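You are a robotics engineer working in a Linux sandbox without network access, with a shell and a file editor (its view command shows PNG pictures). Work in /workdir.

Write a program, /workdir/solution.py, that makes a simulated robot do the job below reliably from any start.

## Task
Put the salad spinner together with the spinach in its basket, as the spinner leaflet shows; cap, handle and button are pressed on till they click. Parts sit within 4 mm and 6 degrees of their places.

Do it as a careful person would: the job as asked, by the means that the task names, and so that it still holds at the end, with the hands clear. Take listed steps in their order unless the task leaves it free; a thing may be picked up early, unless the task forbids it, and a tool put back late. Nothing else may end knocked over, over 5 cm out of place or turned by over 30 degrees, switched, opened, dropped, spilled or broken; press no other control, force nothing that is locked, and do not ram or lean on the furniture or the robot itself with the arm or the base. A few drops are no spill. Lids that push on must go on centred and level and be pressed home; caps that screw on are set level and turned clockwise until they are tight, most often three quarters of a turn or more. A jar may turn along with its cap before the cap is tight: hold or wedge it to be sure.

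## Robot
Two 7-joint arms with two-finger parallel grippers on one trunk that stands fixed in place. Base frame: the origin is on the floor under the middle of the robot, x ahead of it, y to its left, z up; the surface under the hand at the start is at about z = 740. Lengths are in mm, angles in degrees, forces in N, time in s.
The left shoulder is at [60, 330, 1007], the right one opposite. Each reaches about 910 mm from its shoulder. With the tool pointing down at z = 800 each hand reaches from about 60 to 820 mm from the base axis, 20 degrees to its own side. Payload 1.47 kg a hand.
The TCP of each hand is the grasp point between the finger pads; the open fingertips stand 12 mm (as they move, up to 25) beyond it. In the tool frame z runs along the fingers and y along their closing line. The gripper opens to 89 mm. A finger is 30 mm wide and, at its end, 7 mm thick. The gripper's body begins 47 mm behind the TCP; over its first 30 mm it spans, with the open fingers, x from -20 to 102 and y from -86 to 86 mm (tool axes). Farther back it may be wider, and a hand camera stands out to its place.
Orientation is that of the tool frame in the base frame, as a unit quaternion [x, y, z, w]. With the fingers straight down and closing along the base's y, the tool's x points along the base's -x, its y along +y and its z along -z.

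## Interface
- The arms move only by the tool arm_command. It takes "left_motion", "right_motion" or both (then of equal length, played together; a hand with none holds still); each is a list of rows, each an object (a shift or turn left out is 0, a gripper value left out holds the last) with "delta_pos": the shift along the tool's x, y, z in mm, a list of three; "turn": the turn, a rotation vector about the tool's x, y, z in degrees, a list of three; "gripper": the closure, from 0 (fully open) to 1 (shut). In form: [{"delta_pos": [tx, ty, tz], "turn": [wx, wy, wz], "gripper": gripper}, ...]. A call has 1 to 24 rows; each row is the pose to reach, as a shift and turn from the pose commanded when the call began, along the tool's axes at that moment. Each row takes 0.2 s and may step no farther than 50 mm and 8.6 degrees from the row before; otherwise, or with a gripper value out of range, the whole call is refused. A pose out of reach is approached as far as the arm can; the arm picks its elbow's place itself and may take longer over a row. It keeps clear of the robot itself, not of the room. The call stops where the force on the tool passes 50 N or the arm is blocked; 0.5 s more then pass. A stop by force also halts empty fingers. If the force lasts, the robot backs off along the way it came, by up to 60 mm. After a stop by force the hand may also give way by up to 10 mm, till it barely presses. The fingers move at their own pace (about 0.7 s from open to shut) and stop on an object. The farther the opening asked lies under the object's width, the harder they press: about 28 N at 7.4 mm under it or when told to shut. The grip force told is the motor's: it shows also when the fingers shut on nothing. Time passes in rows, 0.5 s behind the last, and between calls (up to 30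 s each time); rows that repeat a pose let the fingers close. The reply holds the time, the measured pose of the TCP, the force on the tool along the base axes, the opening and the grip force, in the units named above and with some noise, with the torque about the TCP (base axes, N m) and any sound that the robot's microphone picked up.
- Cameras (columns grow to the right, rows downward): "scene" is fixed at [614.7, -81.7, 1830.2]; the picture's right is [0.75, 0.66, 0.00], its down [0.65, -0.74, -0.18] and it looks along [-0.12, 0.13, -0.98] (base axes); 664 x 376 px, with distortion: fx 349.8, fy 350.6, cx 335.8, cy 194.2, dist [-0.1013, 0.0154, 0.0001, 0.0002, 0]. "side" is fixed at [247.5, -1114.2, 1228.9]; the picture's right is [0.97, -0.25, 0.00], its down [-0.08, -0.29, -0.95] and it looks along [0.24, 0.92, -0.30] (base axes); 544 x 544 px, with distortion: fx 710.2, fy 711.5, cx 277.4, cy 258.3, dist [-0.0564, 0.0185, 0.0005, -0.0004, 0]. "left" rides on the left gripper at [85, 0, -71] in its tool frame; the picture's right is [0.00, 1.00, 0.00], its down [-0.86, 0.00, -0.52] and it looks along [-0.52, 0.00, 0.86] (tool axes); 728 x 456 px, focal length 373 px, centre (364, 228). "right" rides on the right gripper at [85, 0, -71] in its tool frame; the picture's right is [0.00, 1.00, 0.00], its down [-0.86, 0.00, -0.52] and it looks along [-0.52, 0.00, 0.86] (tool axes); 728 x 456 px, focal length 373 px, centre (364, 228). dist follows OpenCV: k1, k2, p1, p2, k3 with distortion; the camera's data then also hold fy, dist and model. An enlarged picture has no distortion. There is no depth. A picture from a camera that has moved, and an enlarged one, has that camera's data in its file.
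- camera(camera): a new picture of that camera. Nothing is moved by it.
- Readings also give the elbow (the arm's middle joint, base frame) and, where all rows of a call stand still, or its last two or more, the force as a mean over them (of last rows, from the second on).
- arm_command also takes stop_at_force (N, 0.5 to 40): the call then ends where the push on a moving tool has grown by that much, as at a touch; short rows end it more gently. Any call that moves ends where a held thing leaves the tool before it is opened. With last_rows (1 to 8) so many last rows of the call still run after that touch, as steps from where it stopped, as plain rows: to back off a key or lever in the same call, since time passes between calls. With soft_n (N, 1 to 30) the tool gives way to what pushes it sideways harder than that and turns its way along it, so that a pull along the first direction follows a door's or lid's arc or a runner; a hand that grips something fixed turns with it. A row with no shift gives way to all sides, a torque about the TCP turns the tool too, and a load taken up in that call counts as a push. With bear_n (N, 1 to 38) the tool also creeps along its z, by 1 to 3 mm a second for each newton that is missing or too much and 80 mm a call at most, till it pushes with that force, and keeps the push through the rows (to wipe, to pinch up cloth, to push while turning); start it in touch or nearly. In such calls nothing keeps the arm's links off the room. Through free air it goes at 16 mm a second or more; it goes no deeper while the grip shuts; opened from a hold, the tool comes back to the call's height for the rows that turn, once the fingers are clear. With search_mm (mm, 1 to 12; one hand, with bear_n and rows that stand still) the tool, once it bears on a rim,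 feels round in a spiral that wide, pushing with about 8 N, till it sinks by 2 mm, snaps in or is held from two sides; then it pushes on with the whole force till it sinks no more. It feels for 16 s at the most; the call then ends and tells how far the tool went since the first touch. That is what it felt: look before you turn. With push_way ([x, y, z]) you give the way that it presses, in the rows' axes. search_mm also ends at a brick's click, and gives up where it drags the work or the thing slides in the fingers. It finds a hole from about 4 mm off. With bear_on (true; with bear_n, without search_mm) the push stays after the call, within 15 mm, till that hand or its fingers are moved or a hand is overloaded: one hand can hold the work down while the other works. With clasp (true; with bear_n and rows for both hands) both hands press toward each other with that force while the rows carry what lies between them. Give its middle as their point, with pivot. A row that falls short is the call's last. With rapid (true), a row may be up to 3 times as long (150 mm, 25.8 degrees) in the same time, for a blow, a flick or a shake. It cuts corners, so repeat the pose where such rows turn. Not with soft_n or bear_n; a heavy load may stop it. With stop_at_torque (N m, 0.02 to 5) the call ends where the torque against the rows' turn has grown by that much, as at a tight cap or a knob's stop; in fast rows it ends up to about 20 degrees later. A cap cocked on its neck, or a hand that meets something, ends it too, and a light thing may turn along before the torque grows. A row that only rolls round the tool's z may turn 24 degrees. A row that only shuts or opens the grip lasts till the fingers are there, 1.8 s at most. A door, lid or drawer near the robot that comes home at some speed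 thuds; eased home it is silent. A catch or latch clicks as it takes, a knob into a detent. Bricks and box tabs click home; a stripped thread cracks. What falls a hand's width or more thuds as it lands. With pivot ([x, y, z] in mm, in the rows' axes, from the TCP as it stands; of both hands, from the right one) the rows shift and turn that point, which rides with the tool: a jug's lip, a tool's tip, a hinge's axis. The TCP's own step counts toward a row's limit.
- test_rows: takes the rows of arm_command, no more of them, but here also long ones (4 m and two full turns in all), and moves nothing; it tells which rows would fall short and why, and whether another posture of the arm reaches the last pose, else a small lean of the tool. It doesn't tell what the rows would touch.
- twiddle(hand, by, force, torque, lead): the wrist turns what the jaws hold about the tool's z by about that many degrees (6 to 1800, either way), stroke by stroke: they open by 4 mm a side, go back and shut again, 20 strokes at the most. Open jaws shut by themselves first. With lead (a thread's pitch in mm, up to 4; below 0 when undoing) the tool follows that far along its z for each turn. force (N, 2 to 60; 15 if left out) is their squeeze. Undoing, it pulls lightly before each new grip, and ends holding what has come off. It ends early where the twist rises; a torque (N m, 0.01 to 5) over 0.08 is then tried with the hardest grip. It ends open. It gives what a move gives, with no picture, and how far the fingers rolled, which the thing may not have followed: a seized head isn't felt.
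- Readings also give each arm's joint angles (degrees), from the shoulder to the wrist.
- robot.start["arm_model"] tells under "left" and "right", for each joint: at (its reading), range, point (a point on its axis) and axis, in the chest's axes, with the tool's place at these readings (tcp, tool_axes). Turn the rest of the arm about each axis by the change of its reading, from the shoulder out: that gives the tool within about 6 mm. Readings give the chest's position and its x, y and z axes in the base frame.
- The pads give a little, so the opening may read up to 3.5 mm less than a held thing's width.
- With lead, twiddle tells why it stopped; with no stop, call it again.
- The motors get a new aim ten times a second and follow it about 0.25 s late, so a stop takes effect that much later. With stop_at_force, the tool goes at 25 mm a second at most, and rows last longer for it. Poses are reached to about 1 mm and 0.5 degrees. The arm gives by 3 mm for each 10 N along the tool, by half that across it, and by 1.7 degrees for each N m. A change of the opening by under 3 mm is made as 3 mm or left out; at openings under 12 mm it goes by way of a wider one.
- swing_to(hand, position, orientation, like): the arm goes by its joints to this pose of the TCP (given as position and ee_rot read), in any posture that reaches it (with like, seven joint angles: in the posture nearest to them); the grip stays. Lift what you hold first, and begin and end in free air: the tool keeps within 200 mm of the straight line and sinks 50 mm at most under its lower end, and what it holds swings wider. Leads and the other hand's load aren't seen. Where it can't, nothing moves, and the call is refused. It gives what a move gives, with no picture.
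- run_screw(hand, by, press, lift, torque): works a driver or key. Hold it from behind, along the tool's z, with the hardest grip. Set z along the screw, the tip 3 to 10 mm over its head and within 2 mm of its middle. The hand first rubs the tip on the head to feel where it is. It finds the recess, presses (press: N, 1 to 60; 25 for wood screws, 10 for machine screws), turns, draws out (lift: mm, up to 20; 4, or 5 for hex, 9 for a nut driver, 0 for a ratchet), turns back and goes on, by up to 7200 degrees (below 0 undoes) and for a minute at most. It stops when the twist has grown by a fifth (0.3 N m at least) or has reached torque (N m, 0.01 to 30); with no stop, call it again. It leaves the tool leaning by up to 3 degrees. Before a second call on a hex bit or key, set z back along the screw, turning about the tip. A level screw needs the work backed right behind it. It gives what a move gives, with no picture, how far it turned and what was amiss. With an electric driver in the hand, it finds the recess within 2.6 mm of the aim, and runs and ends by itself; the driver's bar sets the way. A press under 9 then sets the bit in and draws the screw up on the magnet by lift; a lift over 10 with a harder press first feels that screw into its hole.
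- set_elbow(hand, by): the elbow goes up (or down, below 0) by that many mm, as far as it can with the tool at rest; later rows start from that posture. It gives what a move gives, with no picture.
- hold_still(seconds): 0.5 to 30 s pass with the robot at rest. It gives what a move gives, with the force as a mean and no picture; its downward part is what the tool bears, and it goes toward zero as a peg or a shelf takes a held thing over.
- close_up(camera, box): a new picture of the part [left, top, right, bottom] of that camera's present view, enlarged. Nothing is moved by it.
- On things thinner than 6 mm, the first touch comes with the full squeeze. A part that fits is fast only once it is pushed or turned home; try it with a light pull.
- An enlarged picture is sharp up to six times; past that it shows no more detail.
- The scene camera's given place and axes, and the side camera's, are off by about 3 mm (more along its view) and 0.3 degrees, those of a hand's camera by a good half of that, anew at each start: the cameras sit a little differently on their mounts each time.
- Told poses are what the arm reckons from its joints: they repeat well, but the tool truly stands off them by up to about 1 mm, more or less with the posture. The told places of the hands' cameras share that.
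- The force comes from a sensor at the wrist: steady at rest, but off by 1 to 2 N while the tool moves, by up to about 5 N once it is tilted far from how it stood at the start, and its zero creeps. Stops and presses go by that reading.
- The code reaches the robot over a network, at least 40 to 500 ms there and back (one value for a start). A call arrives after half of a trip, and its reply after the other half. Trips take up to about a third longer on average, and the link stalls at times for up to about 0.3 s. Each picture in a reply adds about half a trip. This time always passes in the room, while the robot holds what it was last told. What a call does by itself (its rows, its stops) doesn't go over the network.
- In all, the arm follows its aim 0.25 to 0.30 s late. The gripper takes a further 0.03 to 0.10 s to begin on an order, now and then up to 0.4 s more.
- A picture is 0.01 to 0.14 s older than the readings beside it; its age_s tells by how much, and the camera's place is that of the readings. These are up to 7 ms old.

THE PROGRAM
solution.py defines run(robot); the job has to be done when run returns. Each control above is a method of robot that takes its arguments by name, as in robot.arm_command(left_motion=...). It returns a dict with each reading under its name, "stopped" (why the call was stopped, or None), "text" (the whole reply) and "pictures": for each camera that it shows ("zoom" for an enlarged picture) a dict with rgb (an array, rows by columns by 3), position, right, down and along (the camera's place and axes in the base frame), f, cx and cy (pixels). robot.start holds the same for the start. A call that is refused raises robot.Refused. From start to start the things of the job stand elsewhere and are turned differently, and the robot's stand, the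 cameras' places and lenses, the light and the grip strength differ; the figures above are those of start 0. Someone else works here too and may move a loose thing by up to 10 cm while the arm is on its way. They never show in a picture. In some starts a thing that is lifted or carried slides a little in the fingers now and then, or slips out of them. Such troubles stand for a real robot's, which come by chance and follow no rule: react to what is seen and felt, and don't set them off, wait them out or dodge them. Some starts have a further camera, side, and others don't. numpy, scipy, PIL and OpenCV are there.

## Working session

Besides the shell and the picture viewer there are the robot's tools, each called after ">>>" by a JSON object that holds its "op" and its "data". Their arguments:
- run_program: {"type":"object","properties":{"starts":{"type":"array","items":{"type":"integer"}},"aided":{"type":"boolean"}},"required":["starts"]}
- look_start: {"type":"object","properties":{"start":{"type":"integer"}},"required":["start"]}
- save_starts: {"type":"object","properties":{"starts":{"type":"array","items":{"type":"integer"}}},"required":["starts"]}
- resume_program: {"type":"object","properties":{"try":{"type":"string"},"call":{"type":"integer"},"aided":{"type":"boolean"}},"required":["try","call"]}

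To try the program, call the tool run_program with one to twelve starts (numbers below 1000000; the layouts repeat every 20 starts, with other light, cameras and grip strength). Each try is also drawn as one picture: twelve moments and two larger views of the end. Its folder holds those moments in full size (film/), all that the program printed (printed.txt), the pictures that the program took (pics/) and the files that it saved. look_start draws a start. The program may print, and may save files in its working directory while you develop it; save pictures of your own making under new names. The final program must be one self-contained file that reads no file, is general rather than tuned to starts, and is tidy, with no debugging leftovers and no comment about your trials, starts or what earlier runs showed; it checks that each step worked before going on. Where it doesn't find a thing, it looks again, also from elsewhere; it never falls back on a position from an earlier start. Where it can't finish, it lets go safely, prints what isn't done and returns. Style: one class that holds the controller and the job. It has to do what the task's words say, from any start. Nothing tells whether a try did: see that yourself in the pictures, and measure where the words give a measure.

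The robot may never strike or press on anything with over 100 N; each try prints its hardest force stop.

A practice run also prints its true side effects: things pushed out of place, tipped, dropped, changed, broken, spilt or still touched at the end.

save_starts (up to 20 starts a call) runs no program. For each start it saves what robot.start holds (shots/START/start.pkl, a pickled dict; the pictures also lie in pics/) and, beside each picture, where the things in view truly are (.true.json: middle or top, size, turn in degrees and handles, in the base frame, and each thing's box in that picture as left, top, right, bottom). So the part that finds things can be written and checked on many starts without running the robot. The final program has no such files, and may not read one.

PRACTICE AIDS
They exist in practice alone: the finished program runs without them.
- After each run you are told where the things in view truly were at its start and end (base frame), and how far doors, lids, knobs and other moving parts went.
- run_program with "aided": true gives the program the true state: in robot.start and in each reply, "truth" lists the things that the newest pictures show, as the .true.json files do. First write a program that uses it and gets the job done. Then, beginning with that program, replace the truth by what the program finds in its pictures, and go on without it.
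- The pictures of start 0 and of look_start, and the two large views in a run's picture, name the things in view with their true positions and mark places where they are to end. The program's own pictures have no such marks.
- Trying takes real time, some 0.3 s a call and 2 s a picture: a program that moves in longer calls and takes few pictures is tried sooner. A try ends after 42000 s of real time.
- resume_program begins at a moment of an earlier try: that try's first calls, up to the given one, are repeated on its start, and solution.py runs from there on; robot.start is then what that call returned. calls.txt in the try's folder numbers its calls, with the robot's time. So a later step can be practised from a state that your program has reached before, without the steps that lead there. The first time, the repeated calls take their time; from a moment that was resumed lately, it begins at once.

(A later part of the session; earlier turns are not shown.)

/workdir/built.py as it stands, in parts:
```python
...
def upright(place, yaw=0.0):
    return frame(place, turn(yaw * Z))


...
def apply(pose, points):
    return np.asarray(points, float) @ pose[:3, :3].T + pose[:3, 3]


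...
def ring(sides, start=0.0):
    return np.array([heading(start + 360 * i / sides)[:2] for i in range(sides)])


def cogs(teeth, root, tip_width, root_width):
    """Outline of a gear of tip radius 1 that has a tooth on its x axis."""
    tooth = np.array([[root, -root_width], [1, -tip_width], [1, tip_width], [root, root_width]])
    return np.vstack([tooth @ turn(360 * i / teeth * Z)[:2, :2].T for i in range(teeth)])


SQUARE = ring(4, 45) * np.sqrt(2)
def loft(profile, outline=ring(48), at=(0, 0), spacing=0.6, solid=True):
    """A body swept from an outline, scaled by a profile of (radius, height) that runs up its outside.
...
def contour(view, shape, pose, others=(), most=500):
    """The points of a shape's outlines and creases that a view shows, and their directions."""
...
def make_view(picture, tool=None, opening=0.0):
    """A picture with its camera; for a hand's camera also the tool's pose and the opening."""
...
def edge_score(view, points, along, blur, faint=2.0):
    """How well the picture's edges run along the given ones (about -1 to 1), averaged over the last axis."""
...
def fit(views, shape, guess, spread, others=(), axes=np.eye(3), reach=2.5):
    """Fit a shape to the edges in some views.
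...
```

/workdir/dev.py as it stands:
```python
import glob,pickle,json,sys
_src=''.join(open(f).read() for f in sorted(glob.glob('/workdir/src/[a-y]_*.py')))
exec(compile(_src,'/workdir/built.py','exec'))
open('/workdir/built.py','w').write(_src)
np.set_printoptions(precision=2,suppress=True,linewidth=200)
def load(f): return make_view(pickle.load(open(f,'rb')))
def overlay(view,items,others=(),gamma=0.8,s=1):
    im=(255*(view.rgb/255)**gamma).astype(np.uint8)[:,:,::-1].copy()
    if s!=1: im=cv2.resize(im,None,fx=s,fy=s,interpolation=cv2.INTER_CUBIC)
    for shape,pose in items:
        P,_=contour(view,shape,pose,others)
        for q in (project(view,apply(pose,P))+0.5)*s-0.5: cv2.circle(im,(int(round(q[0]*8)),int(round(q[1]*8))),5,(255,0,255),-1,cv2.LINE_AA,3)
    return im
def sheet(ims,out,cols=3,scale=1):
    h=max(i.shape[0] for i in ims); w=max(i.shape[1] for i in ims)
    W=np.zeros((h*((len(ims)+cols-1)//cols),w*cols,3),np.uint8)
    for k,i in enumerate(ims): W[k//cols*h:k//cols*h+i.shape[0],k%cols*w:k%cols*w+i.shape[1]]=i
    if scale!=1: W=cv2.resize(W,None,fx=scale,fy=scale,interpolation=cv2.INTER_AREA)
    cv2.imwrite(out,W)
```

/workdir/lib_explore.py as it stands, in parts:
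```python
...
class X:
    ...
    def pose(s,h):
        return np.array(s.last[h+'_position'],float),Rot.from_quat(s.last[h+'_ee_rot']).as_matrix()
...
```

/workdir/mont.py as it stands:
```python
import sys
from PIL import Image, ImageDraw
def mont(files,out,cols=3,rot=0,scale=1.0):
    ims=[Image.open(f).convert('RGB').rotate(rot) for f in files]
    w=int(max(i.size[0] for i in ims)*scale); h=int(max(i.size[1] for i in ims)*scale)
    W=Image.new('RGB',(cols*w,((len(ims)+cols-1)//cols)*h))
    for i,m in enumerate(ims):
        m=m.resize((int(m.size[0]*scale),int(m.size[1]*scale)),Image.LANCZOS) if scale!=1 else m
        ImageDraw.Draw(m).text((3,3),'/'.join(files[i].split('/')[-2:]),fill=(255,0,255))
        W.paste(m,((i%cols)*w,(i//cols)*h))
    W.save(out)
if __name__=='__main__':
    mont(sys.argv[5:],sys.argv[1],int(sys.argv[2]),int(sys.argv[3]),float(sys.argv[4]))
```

```bash
cd /workdir; R=runs/014_start10; n=$(grep -n "TRUTH cap" $R/printed.txt | head -1 | cut -d: -f1); tail -n +$((n+6)) $R/printed.txt | sed 's/: the force on the tool changed.*//' | cut -c1-170 | grep -v "TRUTH bowl" | head -110; python3 mont.py v.png 4 0 0.66 $R/*handle_h*.png $R/*handle_in.png $R/*handle_done.png $R/*pressed.png $R/*button_{hover,in,done}.png $R/*end*.png
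```

```text
   TRUTH disc [571.0, -12.0, 835.0] -90.0 0 [814.0, 857.0] {}
   TRUTH lid [571.0, -13.0, 846.0] -90.0 0 [829.0, 862.0] {}
r [571.  -55.5 919. ] -> [571.0, -56.3, 918.6] F [0.0, 0.1, -0.5] o 28.1 0.1 J 46 25 -22 94 10 63 -68 
r [571.  -55.5 909. ] -> [570.8, -56.4, 909.3] F [0.3, -0.1, -0.2] o 28.1 0.1 J 46 25 -21 95 10 62 -69 
r [571.  -55.5 909. ] -> [570.8, -56.4, 909.3] F [0.2, -0.1, -0.2] o 0.0 22.2 J 46 25 -21 95 10 62 -69 
r [571.  -55.5 887. ] -> [571.2, -55.5, 893.8] F [-0.1, 0.0, 0.3] o 0.0 22.0 J 46 26 -21 96 11 60 -69 ["stopped in row 10 (right hand)
r [571.2 -55.5 893.8] -> [572.0, -55.3, 893.8] F [-0.3, 0.4, 7.8] o 0.0 22.3 J 46 26 -21 96 11 59 -69 
   TRUTH cap [572.0, -55.0, 862.0] -90.0 0 [854.0, 869.0] {}
   TRUTH wheel [572.0, -56.0, 853.0] -91.0 0 [839.0, 866.0] {}
r [572.  -55.3 893.8] -> [571.7, -55.4, 893.6] F [0.5, 0.4, 13.7] o 0.0 22.1 J 46 26 -21 97 11 58 -69 
   TRUTH cap [572.0, -55.0, 861.0] -90.0 1 [854.0, 869.0] {}
   TRUTH wheel [572.0, -56.0, 853.0] -91.0 0 [839.0, 866.0] {}
r [571.7 -55.4 893.6] -> [571.9, -55.2, 893.4] F [-0.4, -0.2, 20.3] o 0.0 21.8 J 45 26 -20 97 10 58 -69 
   TRUTH cap [572.0, -55.0, 861.0] -90.0 0 [854.0, 869.0] {}
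   TRUTH wheel [572.0, -56.0, 853.0] -91.0 0 [839.0, 866.0] {}
r [571.9 -55.2 893.4] -> [571.1, -55.5, 892.2] F [0.4, -0.4, 27.6] o 0.0 22.0 J 46 26 -20 98 10 57 -69 ['heard: snap']
   TRUTH cap [572.0, -55.0, 860.0] -90.0 0 [853.0, 868.0] {}
   TRUTH wheel [572.0, -56.0, 853.0] -91.0 0 [839.0, 866.0] {}
r [571.1 -55.5 892.2] -> [571.0, -55.7, 892.0] F [-0.2, 0.3, 37.3] o 0.0 22.5 J 46 25 -20 98 10 57 -69 
   TRUTH cap [572.0, -55.0, 860.0] -90.0 0 [853.0, 868.0] {}
   TRUTH wheel [572.0, -56.0, 853.0] -91.0 0 [839.0, 866.0] {}
r [571.  -55.7 892. ] -> [565.9, -58.7, 892.8] F [1.3, 1.4, 2.2] o 0.0 22.3 J 45 25 -20 97 10 60 -68 
r [565.9 -58.7 922.8] -> [565.3, -59.5, 921.4] F [0.3, 0.1, -0.4] o 0.0 22.4 J 45 24 -20 95 9 64 -68 
   TRUTH cap [569.0, -56.0, 861.0] -91.0 0 [853.0, 868.0] {}
   TRUTH lid [570.0, -13.0, 846.0] -91.0 0 [829.0, 862.0] {}
   TRUTH handle [435.0, -359.0, 755.0] -55.0 84 [740.0, 770.0] {}
r [ 485.1 -235.7  908.8] -> [484.6, -234.6, 908.9] F [0.3, 0.3, -0.2] o 31.0 0.0 J 48 -3 -35 130 -2 52 83 
r [ 429. -359.  900.] -> [428.2, -357.4, 899.3] F [0.4, 0.1, -0.1] o 31.0 0.0 J -6 -14 2 144 1 50 175 
r [ 429. -359.  822.] -> [428.5, -357.4, 821.7] F [0.5, 0.4, -0.4] o 31.0 0.1 J -6 -4 2 149 0 35 176 
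   TRUTH handle [435.0, -359.0, 755.0] -55.0 84 [740.0, 770.0] {}
r [ 429.5 -360.6  822.3] -> [429.1, -359.3, 821.9] F [0.3, 0.3, -0.2] o 31.0 0.1 J -6 -4 2 149 0 35 175 
r [ 429.5 -360.6  792.3] -> [429.1, -359.5, 791.9] F [0.1, 0.1, -0.1] o 31.0 0.0 J -6 1 2 149 0 29 175 
r [ 429.5 -360.6  772.3] -> [429.4, -359.6, 771.8] F [0.4, 0.0, -0.1] o 31.0 0.1 J -6 5 2 150 0 25 176 
r [ 429.5 -360.6  772.3] -> [429.4, -359.6, 771.9] F [0.3, 0.0, 0.1] o 22.3 27.9 J -6 5 2 150 0 25 176 
r [ 429.5 -360.6  802.3] -> [429.0, -359.5, 802.0] F [0.3, 0.0, -0.3] o 22.3 28.3 J -6 -1 2 149 0 31 175 
   TRUTH handle [434.0, -359.0, 785.0] -56.0 84 [770.0, 800.0] {}
r [ 429.5 -360.6  950. ] -> [428.2, -359.7, 950.4] F [0.2, -0.1, -0.5] o 22.3 27.5 J -7 -18 2 138 1 60 175 
r [ 511.7 -228.3  965.3] -> [511.2, -227.0, 966.0] F [0.0, 0.0, -0.2] o 22.3 27.8 J 12 -1 1 118 0 63 34 
r [ 569.3 -135.6  976. ] -> [569.0, -134.6, 977.1] F [0.1, 0.0, -0.5] o 22.3 27.8 J 12 14 10 98 -3 68 -67 
r [ 568.7 -131.9  941.3] -> [568.8, -131.0, 942.3] F [-2.5, -1.3, -1.1] o 22.3 28.1 J -16 28 12 113 79 84 -140 
r [568.7 -91.9 911.3] -> [569.3, -91.2, 912.2] F [-2.5, -1.4, -1.2] o 22.3 27.8 J -12 32 14 112 82 79 -143 
   TRUTH handle [569.0, -75.0, 905.0] -99.0 1 [887.0, 923.0] {}
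   TRUTH wheel [570.0, -55.0, 853.0] -92.0 0 [839.0, 866.0] {}
r [569.  -92.5 911.3] -> [569.3, -91.9, 911.9] F [-2.6, -1.1, -1.1] o 22.3 28.1 J -12 32 14 112 82 79 -143 
r [569.  -92.5 896.3] -> [569.5, -91.9, 897.0] F [-2.5, -1.1, -1.0] o 22.3 28.0 J -12 34 14 112 82 79 -145 
r [569.  -92.5 871.3] -> [569.3, -91.6, 879.0] F [-2.5, -1.0, -0.3] o 22.3 28.0 J -12 37 14 111 82 78 -146 ["stopped in row 12 (right hand)
   TRUTH handle [569.0, -75.0, 872.0] -99.0 1 [854.0, 890.0] {}
   TRUTH wheel [570.0, -55.0, 853.0] -91.0 0 [839.0, 866.0] {}
r [569.3 -91.6 879. ] -> [569.3, -91.5, 878.9] F [-2.6, -1.0, -1.1] o 33.8 0.0 J -12 37 14 111 82 78 -146 
r [ 569.3 -131.6  899. ] -> [568.9, -131.2, 899.3] F [-2.7, -1.0, -1.0] o 33.8 0.1 J -16 34 12 112 78 82 -144 
   TRUTH handle [569.0, -75.0, 872.0] -99.0 0 [854.0, 890.0] {}
   TRUTH wheel [570.0, -55.0, 853.0] -91.0 0 [839.0, 866.0] {}
r [ 569.3 -135.6  976. ] -> [569.4, -136.2, 976.3] F [0.1, 0.2, -0.3] o 33.8 0.0 J 15 14 6 98 -2 68 -68 
r [569. -75. 940.] -> [569.1, -75.9, 939.7] F [0.2, -0.2, -0.2] o 33.8 0.1 J 28 20 -1 95 1 64 26 
r [569. -75. 930.] -> [568.3, -74.9, 929.6] F [0.2, 0.1, 0.0] o 33.8 0.1 J 28 21 -1 96 1 63 26 
r [569. -75. 930.] -> [568.2, -75.0, 929.6] F [0.1, 0.1, -0.1] o 0.0 21.7 J 28 21 -1 96 1 63 26 
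r [569. -75. 908.] -> [568.7, -74.7, 914.2] F [0.3, 0.3, -0.1] o 0.0 21.9 J 28 22 -1 98 0 61 26 ["stopped in row 10 (right hand)
r [568.7 -74.7 914.2] -> [569.6, -74.4, 914.1] F [-0.3, 0.4, 7.4] o 0.0 21.2 J 27 22 -1 98 1 60 26 
   TRUTH handle [570.0, -76.0, 872.0] -99.0 0 [853.0, 890.0] {}
   TRUTH wheel [570.0, -55.0, 853.0] -91.0 0 [839.0, 866.0] {}
r [569.6 -74.4 914.1] -> [569.7, -74.2, 913.9] F [0.0, -0.1, 13.5] o 0.0 21.9 J 27 22 -1 98 1 60 26 
   TRUTH handle [570.0, -76.0, 871.0] -99.0 0 [853.0, 889.0] {}
   TRUTH wheel [570.0, -55.0, 853.0] -91.0 0 [839.0, 866.0] {}
r [569.7 -74.2 913.9] -> [569.3, -74.2, 912.9] F [-1.0, -0.3, 20.0] o 0.0 22.3 J 27 21 -1 98 1 60 26 ['heard: snap']
   TRUTH handle [570.0, -76.0, 870.0] -99.0 0 [852.0, 888.0] {}
   TRUTH wheel [570.0, -55.0, 853.0] -91.0 0 [839.0, 866.0] {}
r [569.3 -74.2 912.9] -> [569.2, -74.2, 912.8] F [-0.1, -0.2, 28.0] o 0.0 21.7 J 27 21 -1 99 0 59 26 
   TRUTH handle [570.0, -76.0, 870.0] -99.0 0 [852.0, 888.0] {}
   TRUTH wheel [570.0, -55.0, 853.0] -91.0 0 [839.0, 866.0] {}
r [569.2 -74.2 912.8] -> [569.1, -74.6, 912.7] F [0.7, 0.5, 36.9] o 0.0 22.0 J 27 21 -1 99 0 59 26 
   TRUTH handle [570.0, -76.0, 870.0] -99.0 1 [852.0, 888.0] {}
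   TRUTH wheel [570.0, -55.0, 853.0] -91.0 1 [839.0, 867.0] {}
r [569.1 -74.6 912.7] -> [563.5, -78.5, 913.4] F [0.0, 0.1, 0.2] o 0.0 21.8 J 27 21 -1 98 1 62 26 
r [563.5 -78.5 943.4] -> [563.6, -78.3, 943.0] F [0.1, 0.2, -0.8] o 0.0 22.3 J 27 20 -1 95 1 66 26 
   TRUTH handle [568.0, -77.0, 871.0] -102.0 0 [853.0, 889.0] {}
   TRUTH lid [571.0, -14.0, 846.0] -93.0 0 [829.0, 862.0] {}
r [ 664. -422.  900.] -> [664.4, -421.0, 901.4] F [0.5, 0.7, -0.1] o 34.9 0.1 J -10 30 2 86 -1 63 -98 
r [ 664. -422.  832.] -> [664.1, -422.1, 834.0] F [0.5, 0.0, -0.1] o 34.9 0.0 J -10 35 2 91 -2 54 -98 
r [ 663.9 -421.9  830. ] -> [663.5, -422.0, 831.2] F [0.4, 0.2, -0.5] o 34.9 0.1 J -10 35 2 91 -2 54 -98 
r [ 664.4 -421.9  830.8] -> [664.7, -421.4, 832.3] F [0.3, 0.3, -0.6] o 34.9 0.0 J -10 35 2 90 -2 54 -98 
r [ 663.7 -422.5  830.5] -> [663.8, -422.8, 832.1] F [0.2, 0.3, -0.4] o 34.9 0.0 J -10 35 2 91 -2 54 -98 
r [ 663.7 -422.5  805.5] -> [664.0, -422.3, 808.2] F [0.1, 0.3, -0.3] o 34.9 0.0 J -10 37 2 92 -2 51 -98 
r [ 663.7 -422.5  785.5] -> [664.1, -422.4, 786.7] F [0.1, 0.2, -0.4] o 34.9 0.0 J -10 39 2 92 -2 49 -98 
r [ 663.7 -422.5  785.5] -> [664.1, -422.4, 787.0] F [0.1, 0.3, -0.1] o 25.6 27.7 J -10 39 2 92 -2 49 -98 
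r [ 663.7 -422.5  810.5] -> [663.4, -422.5, 812.2] F [0.3, 0.5, -0.5] o 25.6 27.9 J -10 37 2 92 -2 52 -98 
r [ 663.7 -422.5  940. ] -> [663.8, -422.0, 941.3] F [0.1, 0.2, -0.4] o 25.6 28.1 J -11 29 3 82 -2 69 -98 
r [571.  37. 940.] -> [571.3, 36.7, 940.7] F [0.4, 0.0, -0.4] o 25.6 27.9 J 27 34 13 76 -8 72 -50 
r [571.  37. 918.] -> [571.0, 37.4, 918.5] F [0.3, 0.3, -0.4] o 25.6 27.9 J 27 34 13 78 -8 68 -50 
d [ 0. -1.  0.]
r [571.  36. 918.] -> [570.9, 36.0, 918.6] F [0.1, 0.1, -0.3] o 25.6 27.4 J 27 34 13 78 -8 68 -50 
r [571.  36. 903.] -> [571.1, 36.7, 903.5] F [0.5, 0.1, 0.2] o 25.6 27.6 J 27 35 13 80 -8 66 -50 
r [571.  36. 873.] -> [570.9, 36.5, 898.2] F [0.6, 0.5, 0.1] o 25.6 27.5 J 26 35 13 80 -8 66 -50 ["stopped in row 5 (right hand)
   TRUTH button [571.0, 37.0, 870.0] 132.0 0 [855.0, 885.0] {}
r [570.9  36.5 898.2] -> [570.8, 36.5, 898.1] F [0.4, 0.3, -0.1] o 36.4 0.1 J 26 35 13 80 -8 66 -50 
r [570.9  36.5 938.2] -> [570.7, 36.1, 938.2] F [0.0, 0.4, -0.6] o 36.4 0.1 J 26 34 13 76 -8 71 -50 
   TRUTH button [578.0, 34.0, 864.0] 123.0 34 [842.0, 886.0] {}
r [578.  34. 922.] -> [578.1, 33.9, 922.6] F [0.3, 0.2, 0.1] o 36.4 0.1 J 26 35 13 76 -8 70 -51 
r [578.  34. 912.] -> [578.3, 33.8, 912.6] F [0.5, 0.5, 0.3] o 36.4 0.0 J 26 36 13 77 -8 68 -50 
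r [578.  34. 912.] -> [577.9, 33.4, 912.0] F [0.0, 0.3, -0.2] o 0.0 21.2 J 26 36 13 77 -8 68 -50 
r [578.  34. 890.] -> [578.3, 33.7, 890.0] F [0.3, 0.3, -0.2] o 0.0 20.6 J 26 36 13 79 -8 65 -50 ['heard: thud']
r [578.  34. 890.] -> [578.3, 34.0, 879.9] F [0.2, 0.6, 6.9] o 0.0 21.8 J 26 37 12 81 -9 63 -50 
   TRUTH button [657.0, 256.0, 756.0] 60.0 77 [737.0, 774.0] {}
   TRUTH wheel [572.0, -54.0, 853.0] -93.0 0 [839.0, 866.0] {}
r [578.3  34.  879.9] -> [578.2, 34.0, 879.8] F [1.0, 0.2, 13.0] o 0.0 22.0 J 26 36 12 82 -9 62 -50 
   TRUTH button [654.0, 262.0, 756.0] -34.0 77 [736.0, 775.0] {}
   TRUTH wheel [573.0, -54.0, 853.0] -93.0 0 [839.0, 866.0] {}
r [578.2  34.  879.8] -> [578.3, 34.1, 879.8] F [-0.8, -0.2, 19.4] o 0.0 22.2 J 26 36 12 81 -9 62 -50 
   TRUTH button [654.0, 262.0, 756.0] -34.0 77 [736.0, 775.0] {}
   TRUTH wheel [573.0, -54.0, 853.0] -93.0 0 [839.0, 866.0] {}
r [578.3  34.1 879.8] -> [578.3, 34.1, 879.7] F [-1.8, -0.1, 31.5] o 0.0 22.1 J 26 36 13 82 -9 62 -50 
```

View /workdir/v.png

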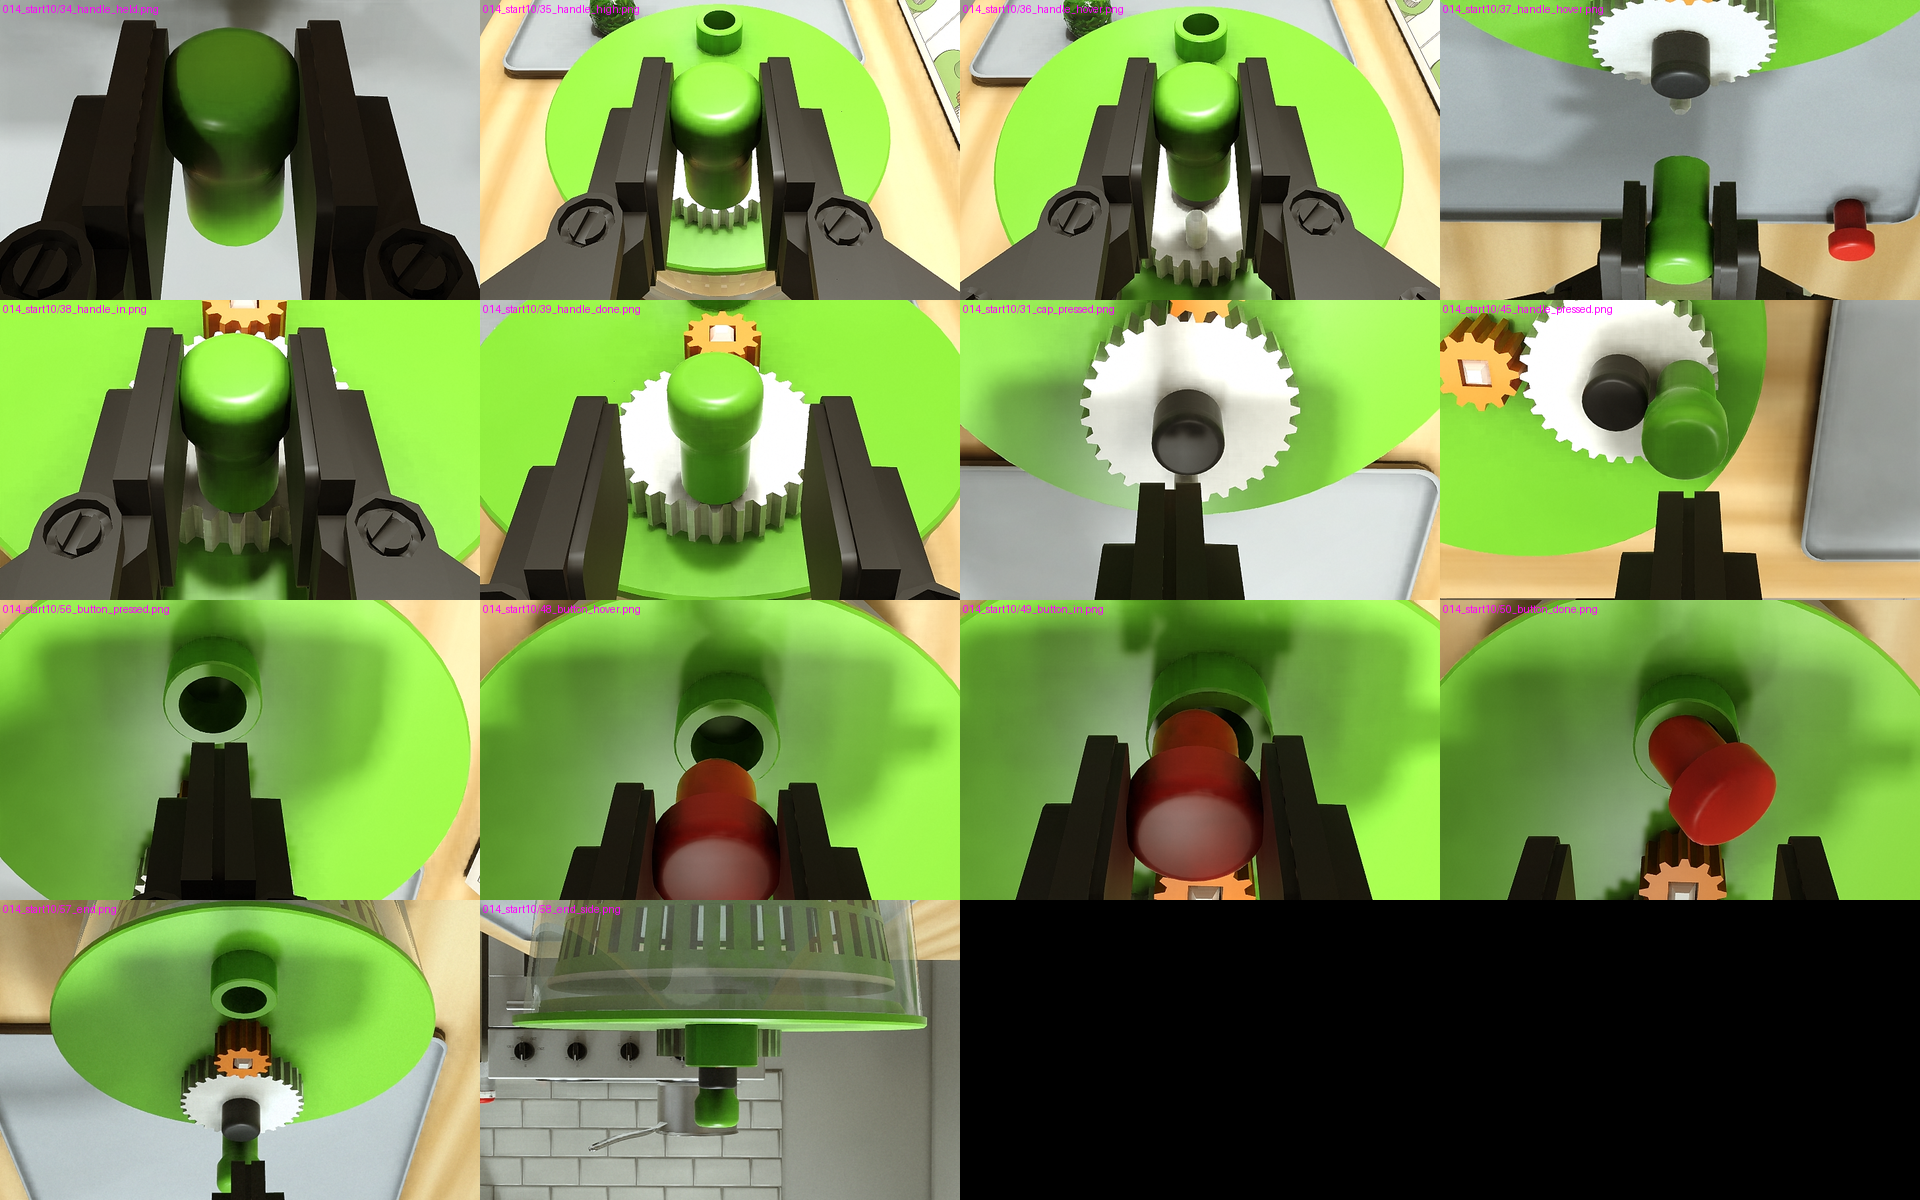

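```bash
cd /workdir
python3 - <<'E'
from PIL import Image
import glob
fs=['runs/014_start10/56_button_pressed.png','runs/014_start10/57_end.png',glob.glob('runs/014_start10/*basket_hover.png')[0],'runs/003_start0/bowl_obl.png','runs/011_start2/06_lid_side_z.png','runs/011_start2/05_lid_side.png']
import mont; mont.mont(fs,'v.png',2,0,1.3)
E
```

```text
(no output)
```

View /workdir/v.png

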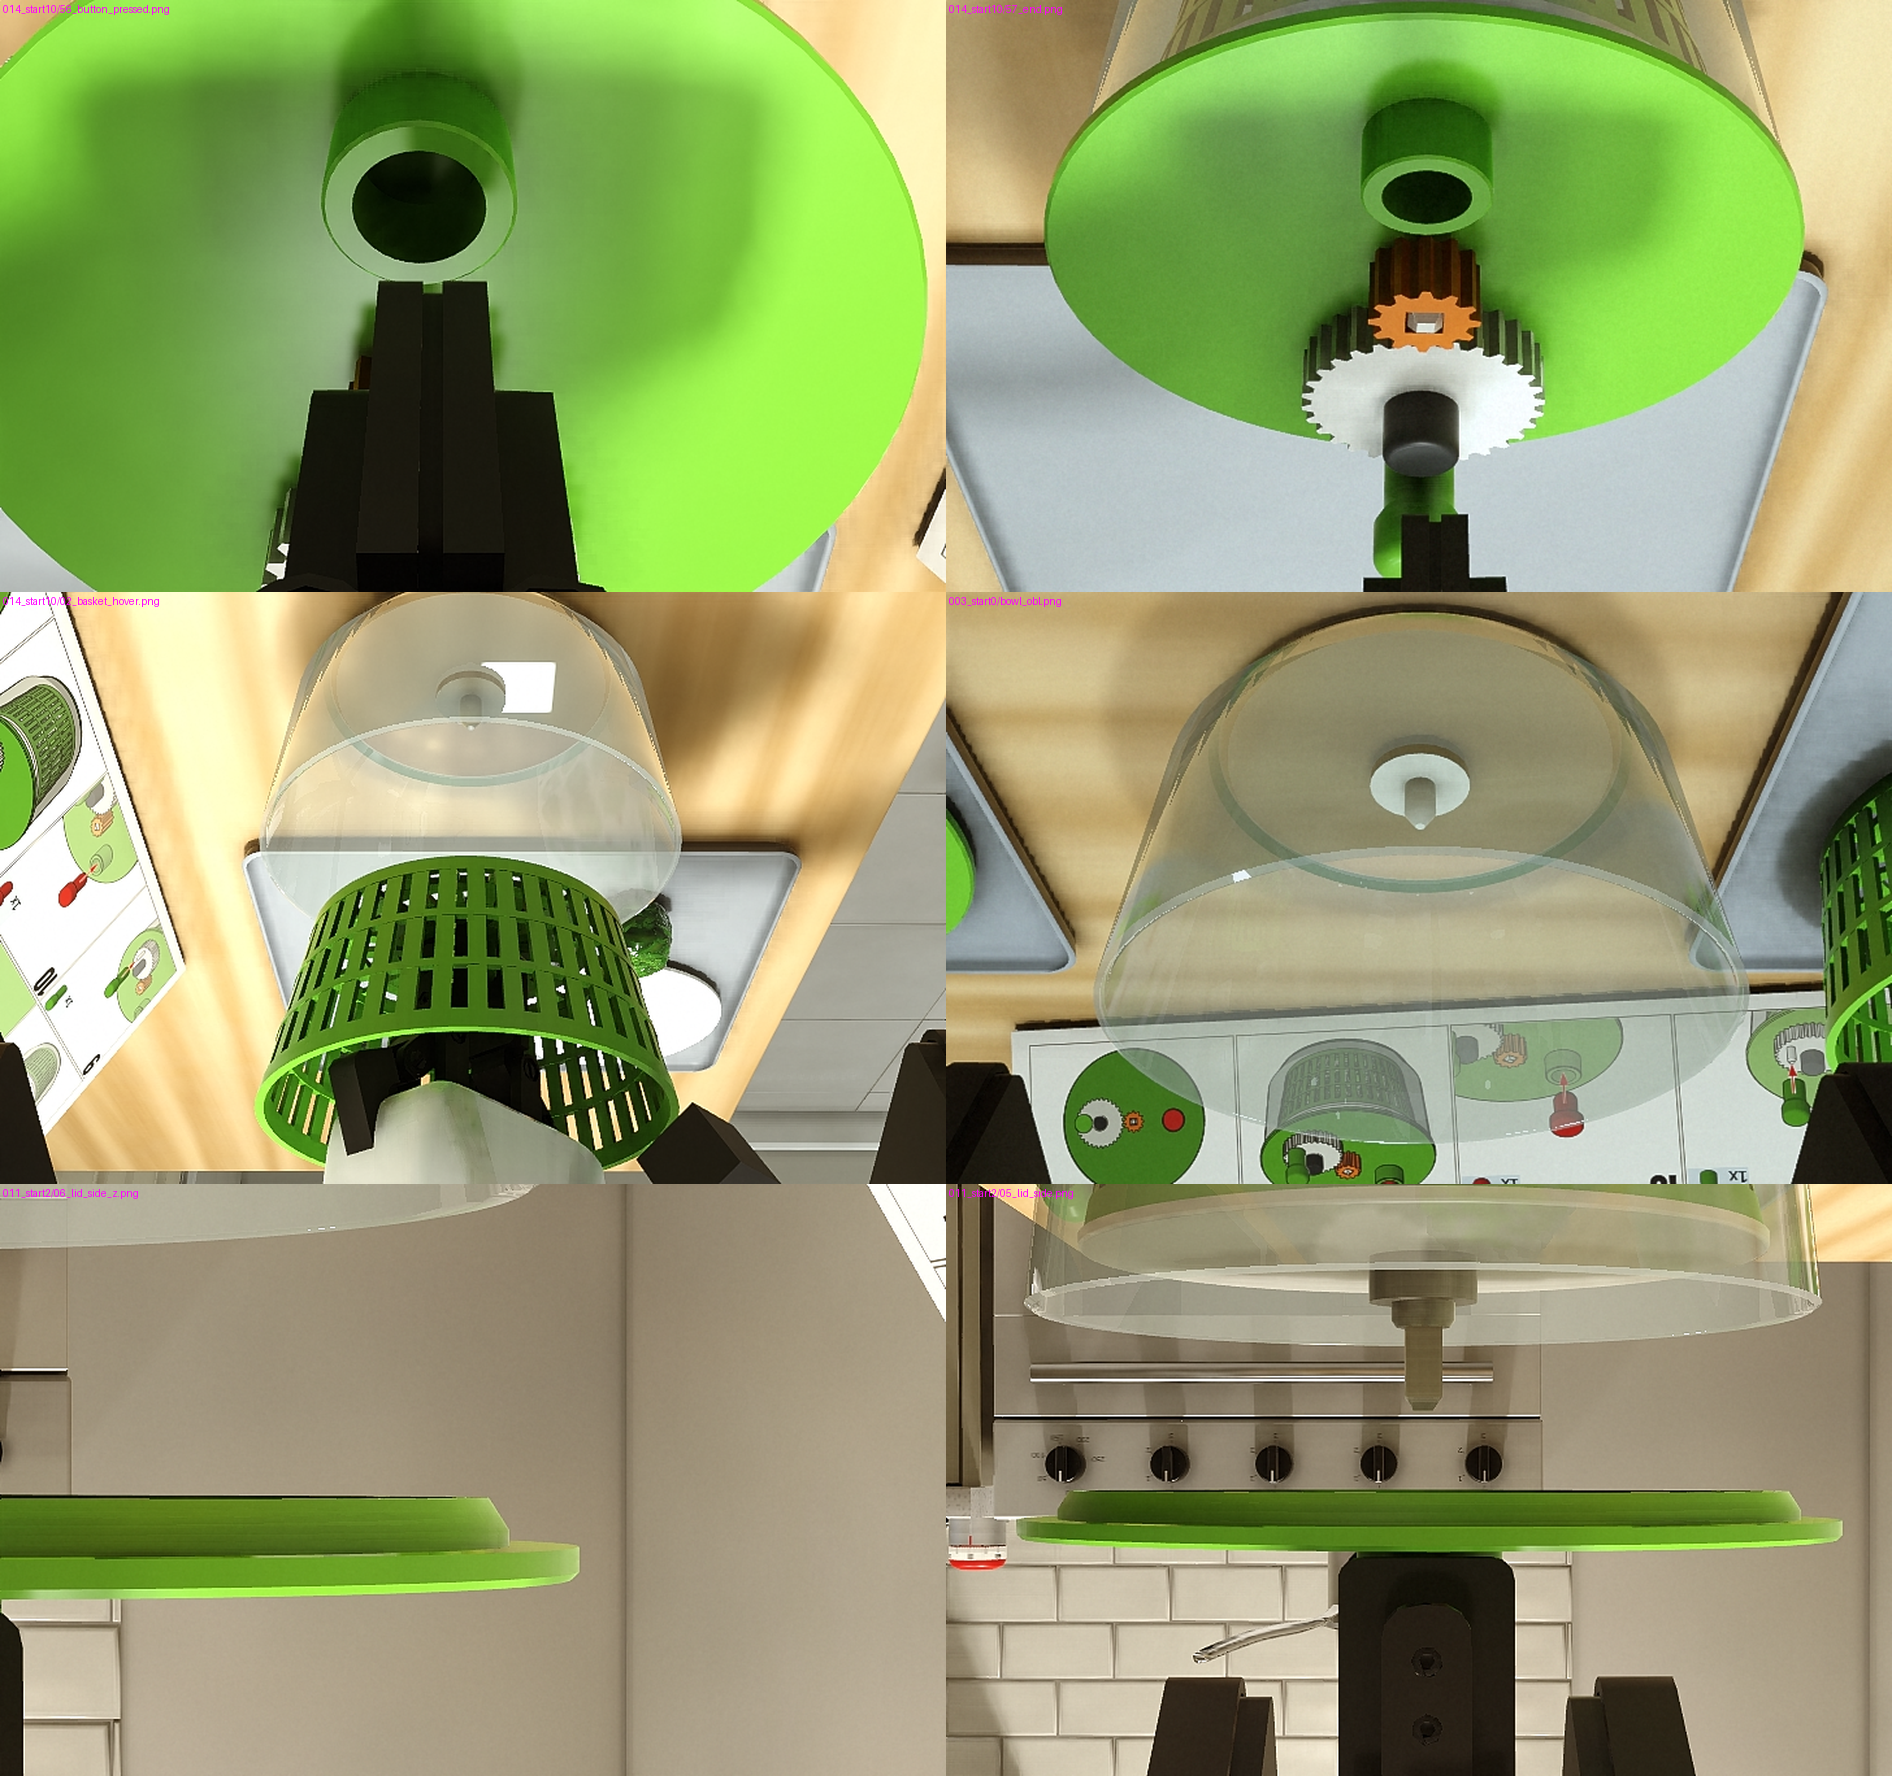

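```bash
cd /workdir && cat > models.py <<'E'
from dev import *
def arc(r,z,f,n=5): return [(r-f+f*np.cos(a),z-f+f*np.sin(a)) for a in np.linspace(0,np.pi/2,n)]
M={
'wheel':(dict(tip=30.7,root=28.1,tw=0.89,rw=1.96,h=13,hole=5.47,pr=3.5,px=21,ph=27,pc=2.6,pt=2),
  lambda p:[loft([(0,0),(p.tip,0),(p.tip,p.h),(0,p.h)],cogs(30,p.root/p.tip,p.tw/p.tip,p.rw/p.tip)),loft([(p.hole+2,p.h),(p.hole,p.h),(p.hole,0)],solid=False),
            loft([(p.pr+2,p.h),(p.pr,p.h),(p.pr,p.ph-p.pc),(p.pt,p.ph),(0,p.ph)],at=(p.px,0))]),
'gear':(dict(tip=13,root=10.4,tw=0.92,rw=1.8,h=16,sq=4.45),
  lambda p:[loft([(0,0),(p.tip,0),(p.tip,p.h),(0,p.h)],cogs(12,p.root/p.tip,p.tw/p.tip,p.rw/p.tip)),loft([(p.sq+2,p.h),(p.sq,p.h),(p.sq,0)],SQUARE,solid=False)]),
'cap':(dict(r=9.5,h=15,f=2.01),lambda p:[loft([(0,0),(p.r,0),*arc(p.r,p.h,p.f),(0,p.h)])]),
'button':(dict(r=13,h=30,f=2.7,hz=20,s=9,c=2.7,cr=7),lambda p:[loft([(0,0),(p.cr,0),(p.s,p.c),(p.s,p.hz),(p.r,p.hz),*arc(p.r,p.h,p.f),(0,p.h)])]),
'handle':(dict(r=11.5,h=36,f=4,z1=18.6,z2=22.8,s=9),lambda p:[loft([(0,0),(p.s,0),(p.s,p.z1),(p.r,p.z2),*arc(p.r,p.h,p.f),(0,p.h)])]),
'lid':(dict(r=89,l0=79,l1=81,z0=6,h=10,c=1.0,hole=7.8,sx=-50,so=14.5,si=9.5,sh=26,sc=0.8,ax=42,ar=5,ah=24,pr=3.5,ph=33,pc=2.5,pt=2),
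  lambda p:[loft([(p.hole,p.z0),(p.l0,0),(p.l1,4),(p.l1,p.z0),(p.r,p.z0),(p.r,p.h-p.c),(p.r-p.c,p.h),(p.hole,p.h),(p.hole,p.z0)],ring(96)),
            loft([(p.so+2,p.h),(p.so,p.h),(p.so,p.sh-p.sc),(p.so-p.sc,p.sh),(p.si,p.sh),(p.si,p.h)],at=(p.sx,0)),
            loft([(p.ar+2,p.h),(p.ar,p.h),(p.ar,p.ah),(p.pr,p.ah),(p.pr,p.ph-p.pc),(p.pt,p.ph),(0,p.ph)],at=(p.ax,0))]),
'disc':(dict(r=75,l0=67.4,l1=69.3,z0=6,h=8,hr=12,hh=18,jr=7,jh=23,jc=1,sq=4,sh=39,st=2,top=43),
  lambda p:[loft([(0,0),(p.l0,0),(p.l1,4),(p.l1,p.z0),(p.r,p.z0),(p.r,p.h),(p.hr,p.h),(p.hr,p.hh),(p.jr,p.hh),(p.jr,p.jh-p.jc),(p.jr-p.jc,p.jh),(0,p.jh)],ring(96)),
            loft([(p.sq,p.jh),(p.sq,p.sh),(p.st,p.top),(0,p.top)],SQUARE)]),
'basket':(dict(r0=58,ro=74,ri=71,h=72,hb=66,rb=73,ho=10.5,hi=5.7,hh=14.3,f=3),
  lambda p:[loft([(p.hi,0),(p.r0,0),(p.rb,p.hb),(p.ro,p.h),(p.ri,p.h),(p.r0-2.5,p.f),(p.ho,p.f),(p.ho,p.hh),(p.hi,p.hh),(p.hi,0)],ring(96))]),
'bowl':(dict(r0=64,r1=71,z1=10,ro=86,ri=83.5,h=95,dr=16,dz=4,dh=8,pr=5,ph=24,pc=5.2,pt=1.5),
  lambda p:[loft([(0,0),(p.r0,0),(p.r1,p.z1),(p.ro,p.h),(p.ri,p.h),(p.ri-1,p.h-6)],ring(96),solid=False),loft([(0,p.dz),(p.dr,p.dz),(p.dr,p.dh),(p.pr,p.dh),(p.pr,p.ph-p.pc),(p.pt,p.ph),(0,p.ph)])]),
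'spinach':(dict(r=20,h=40,f=6),lambda p:[loft([(0,0),(p.r-p.f,0),(p.r,p.f),(p.r,p.h-p.f),(p.r-p.f,p.h),(0,p.h)])]),
}
S={k:fn(Record(**d)) for k,(d,fn) in M.items()}
def loadx(f):
    d=pickle.load(open(f,'rb')); v=make_view(d,d.get('tool'),d.get('opening') or 0); v.truth=d.get('truth') or []; return v
def tpose(t):
    k=t['name'].split()[-1]; c=np.array(t['centre']); h={'lid':33,'disc':43,'wheel':27}.get(k,t['size'][2])
    return upright([c[0],c[1],(c[2]-h/2+t['foot_top_z'][0]+t['foot_top_z'][1]-h)/3],t['yaw'])
def tp(v):
    return {t['name'].split()[-1]:tpose(t) for t in v.truth if t['name'].split()[-1] in M and t['tilt']<3}
E
cat > t7.py <<'E'
from models import *
fs=[('014_start10','*basket_hover',['bowl','basket']),('010_start2','03_basket_hover',['bowl','basket']),('014_start10','*disc_hover',['bowl','basket','disc']),('014_start10','*lid_hover',['bowl','lid']),('014_start10','*basket_done',['bowl','basket']),('014_start10','*lid_done',['lid','disc']),('014_start10','*_end',['lid','wheel','gear','cap','handle']),('014_start10','*cap_hover',['wheel','cap','lid']),('014_start10','*button_hover',['lid','button'])]
ims=[]
import time
for r,g,ks in fs:
    v=loadx(glob.glob(f'runs/{r}/{g}.pkl')[0]); P=tp(v); items=[]
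    for k in ks:
        if k not in P: print('no',k); continue
        t=time.time(); f=fit([v],S[k],P[k],[3,3,3,.01,.01,2 if k in('lid','disc','gear','wheel') else .01],[(S[j],P[j]) for j in P if j!=k and j!='spinach'],reach=3)
        pts,al=contour(v,S[k],f.pose,[(S[j],P[j]) for j in P if j!=k])
        print(g,k,f.pose[:3,3]-P[k][:3,3],round(f.found,2),f.doubt,round(edge_score(v,apply(f.pose,pts),al@f.pose[:3,:3].T,1.0),2),round(time.time()-t,2)); items.append((S[k],f.pose))
    ims.append(overlay(v,items,items))
sheet(ims,'v.png',3,0.9)
E
python3 t7.py
```

```text
*basket_hover bowl [ 0.24  1.25 -1.06] 0.57 [0.14 0.59 0.58 0.01 0.01 0.01] 0.42 0.24
*basket_hover basket [ 2.54 -0.44  0.27] 0.64 [0.17 0.67 0.34 0.01 0.01 0.01] 0.64 0.24
03_basket_hover bowl [ 2.03  0.69 -1.32] 0.86 [0.11 0.47 0.45 0.01 0.01 0.01] 0.55 0.23
03_basket_hover basket [ 0.53 -1.87  0.05] 0.63 [0.17 0.66 0.34 0.01 0.01 0.01] 0.6 0.2
*disc_hover bowl [ 2.33  2.83 -0.73] 0.89 [0.1  0.44 0.42 0.01 0.01 0.01] 0.66 0.27
*disc_hover basket [-0.26  3.27 -1.34] 0.49 [0.15 0.69 0.61 0.01 0.01 0.01] 0.38 0.21
*disc_hover disc [ 2.49  2.66 -0.24] 0.79 [0.12 0.53 0.34 0.01 0.01 1.71] 0.59 0.19
*lid_hover bowl [-0.2  -0.99  0.29] 0.88 [0.11 0.49 0.48 0.01 0.01 0.01] 0.7 0.23
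*lid_hover lid [ 0.55 -2.56 -0.04] 0.74 [0.11 0.41 0.3  0.01 0.01 0.34] 0.49 0.19
*basket_done bowl [-0.6   1.33 -0.07] 0.86 [0.08 0.08 0.15 0.01 0.01 0.01] 0.58 0.22
*basket_done basket [-0.01  0.59 -0.17] 0.84 [0.1  0.09 0.18 0.01 0.01 0.01] 0.71 0.21
*lid_done lid [ 0.16  2.06 -2.6 ] 0.9 [0.11 0.11 0.19 0.01 0.01 0.26] 0.82 0.23
*lid_done disc [ 0.93  2.24 -1.  ] 0.83 [1.39 0.82 2.43 0.01 0.01 1.87] 0.54 0.2
*_end lid [ 0.15 -1.87  0.13] 0.85 [0.08 0.29 0.24 0.01 0.01 0.23] 0.84 0.25
*_end wheel [ 0.21 -3.34 -0.63] 0.84 [0.11 1.21 0.72 0.01 0.01 0.3 ] 0.55 0.19
*_end gear [ 0.35 -1.39  0.6 ] 0.87 [0.07 1.58 1.03 0.01 0.01 0.47] 0.56 0.16
*_end cap [-0.31 -3.71 -1.13] 0.98 [0.09 1.83 1.04 0.01 0.01 0.01] 0.85 0.08
*_end handle [ 0.36 -2.7  -0.46] 0.71 [0.09 2.17 1.07 0.01 0.01 0.01] 0.63 0.1
*cap_hover wheel [ 0.73 -0.88 -3.33] 0.94 [0.04 0.11 0.2  0.01 0.01 0.12] 0.73 0.22
*cap_hover cap [ 0.24 -1.73 -3.26] 1.0 [0.06 0.25 0.29 0.01 0.01 0.01] 0.96 0.07
*cap_hover lid [ 0.39 -1.75 -3.93] 0.85 [0.12 0.45 0.46 0.01 0.01 0.19] 0.68 0.21
*button_hover lid [ 0.72 -1.2  -3.14] 0.57 [0.09 0.1  0.29 0.01 0.01 0.14] 0.65 0.24
*button_hover button [ 0.6  -1.02 -3.26] 0.89 [0.05 0.38 0.53 0.01 0.01 0.01] 0.77 0.1
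```

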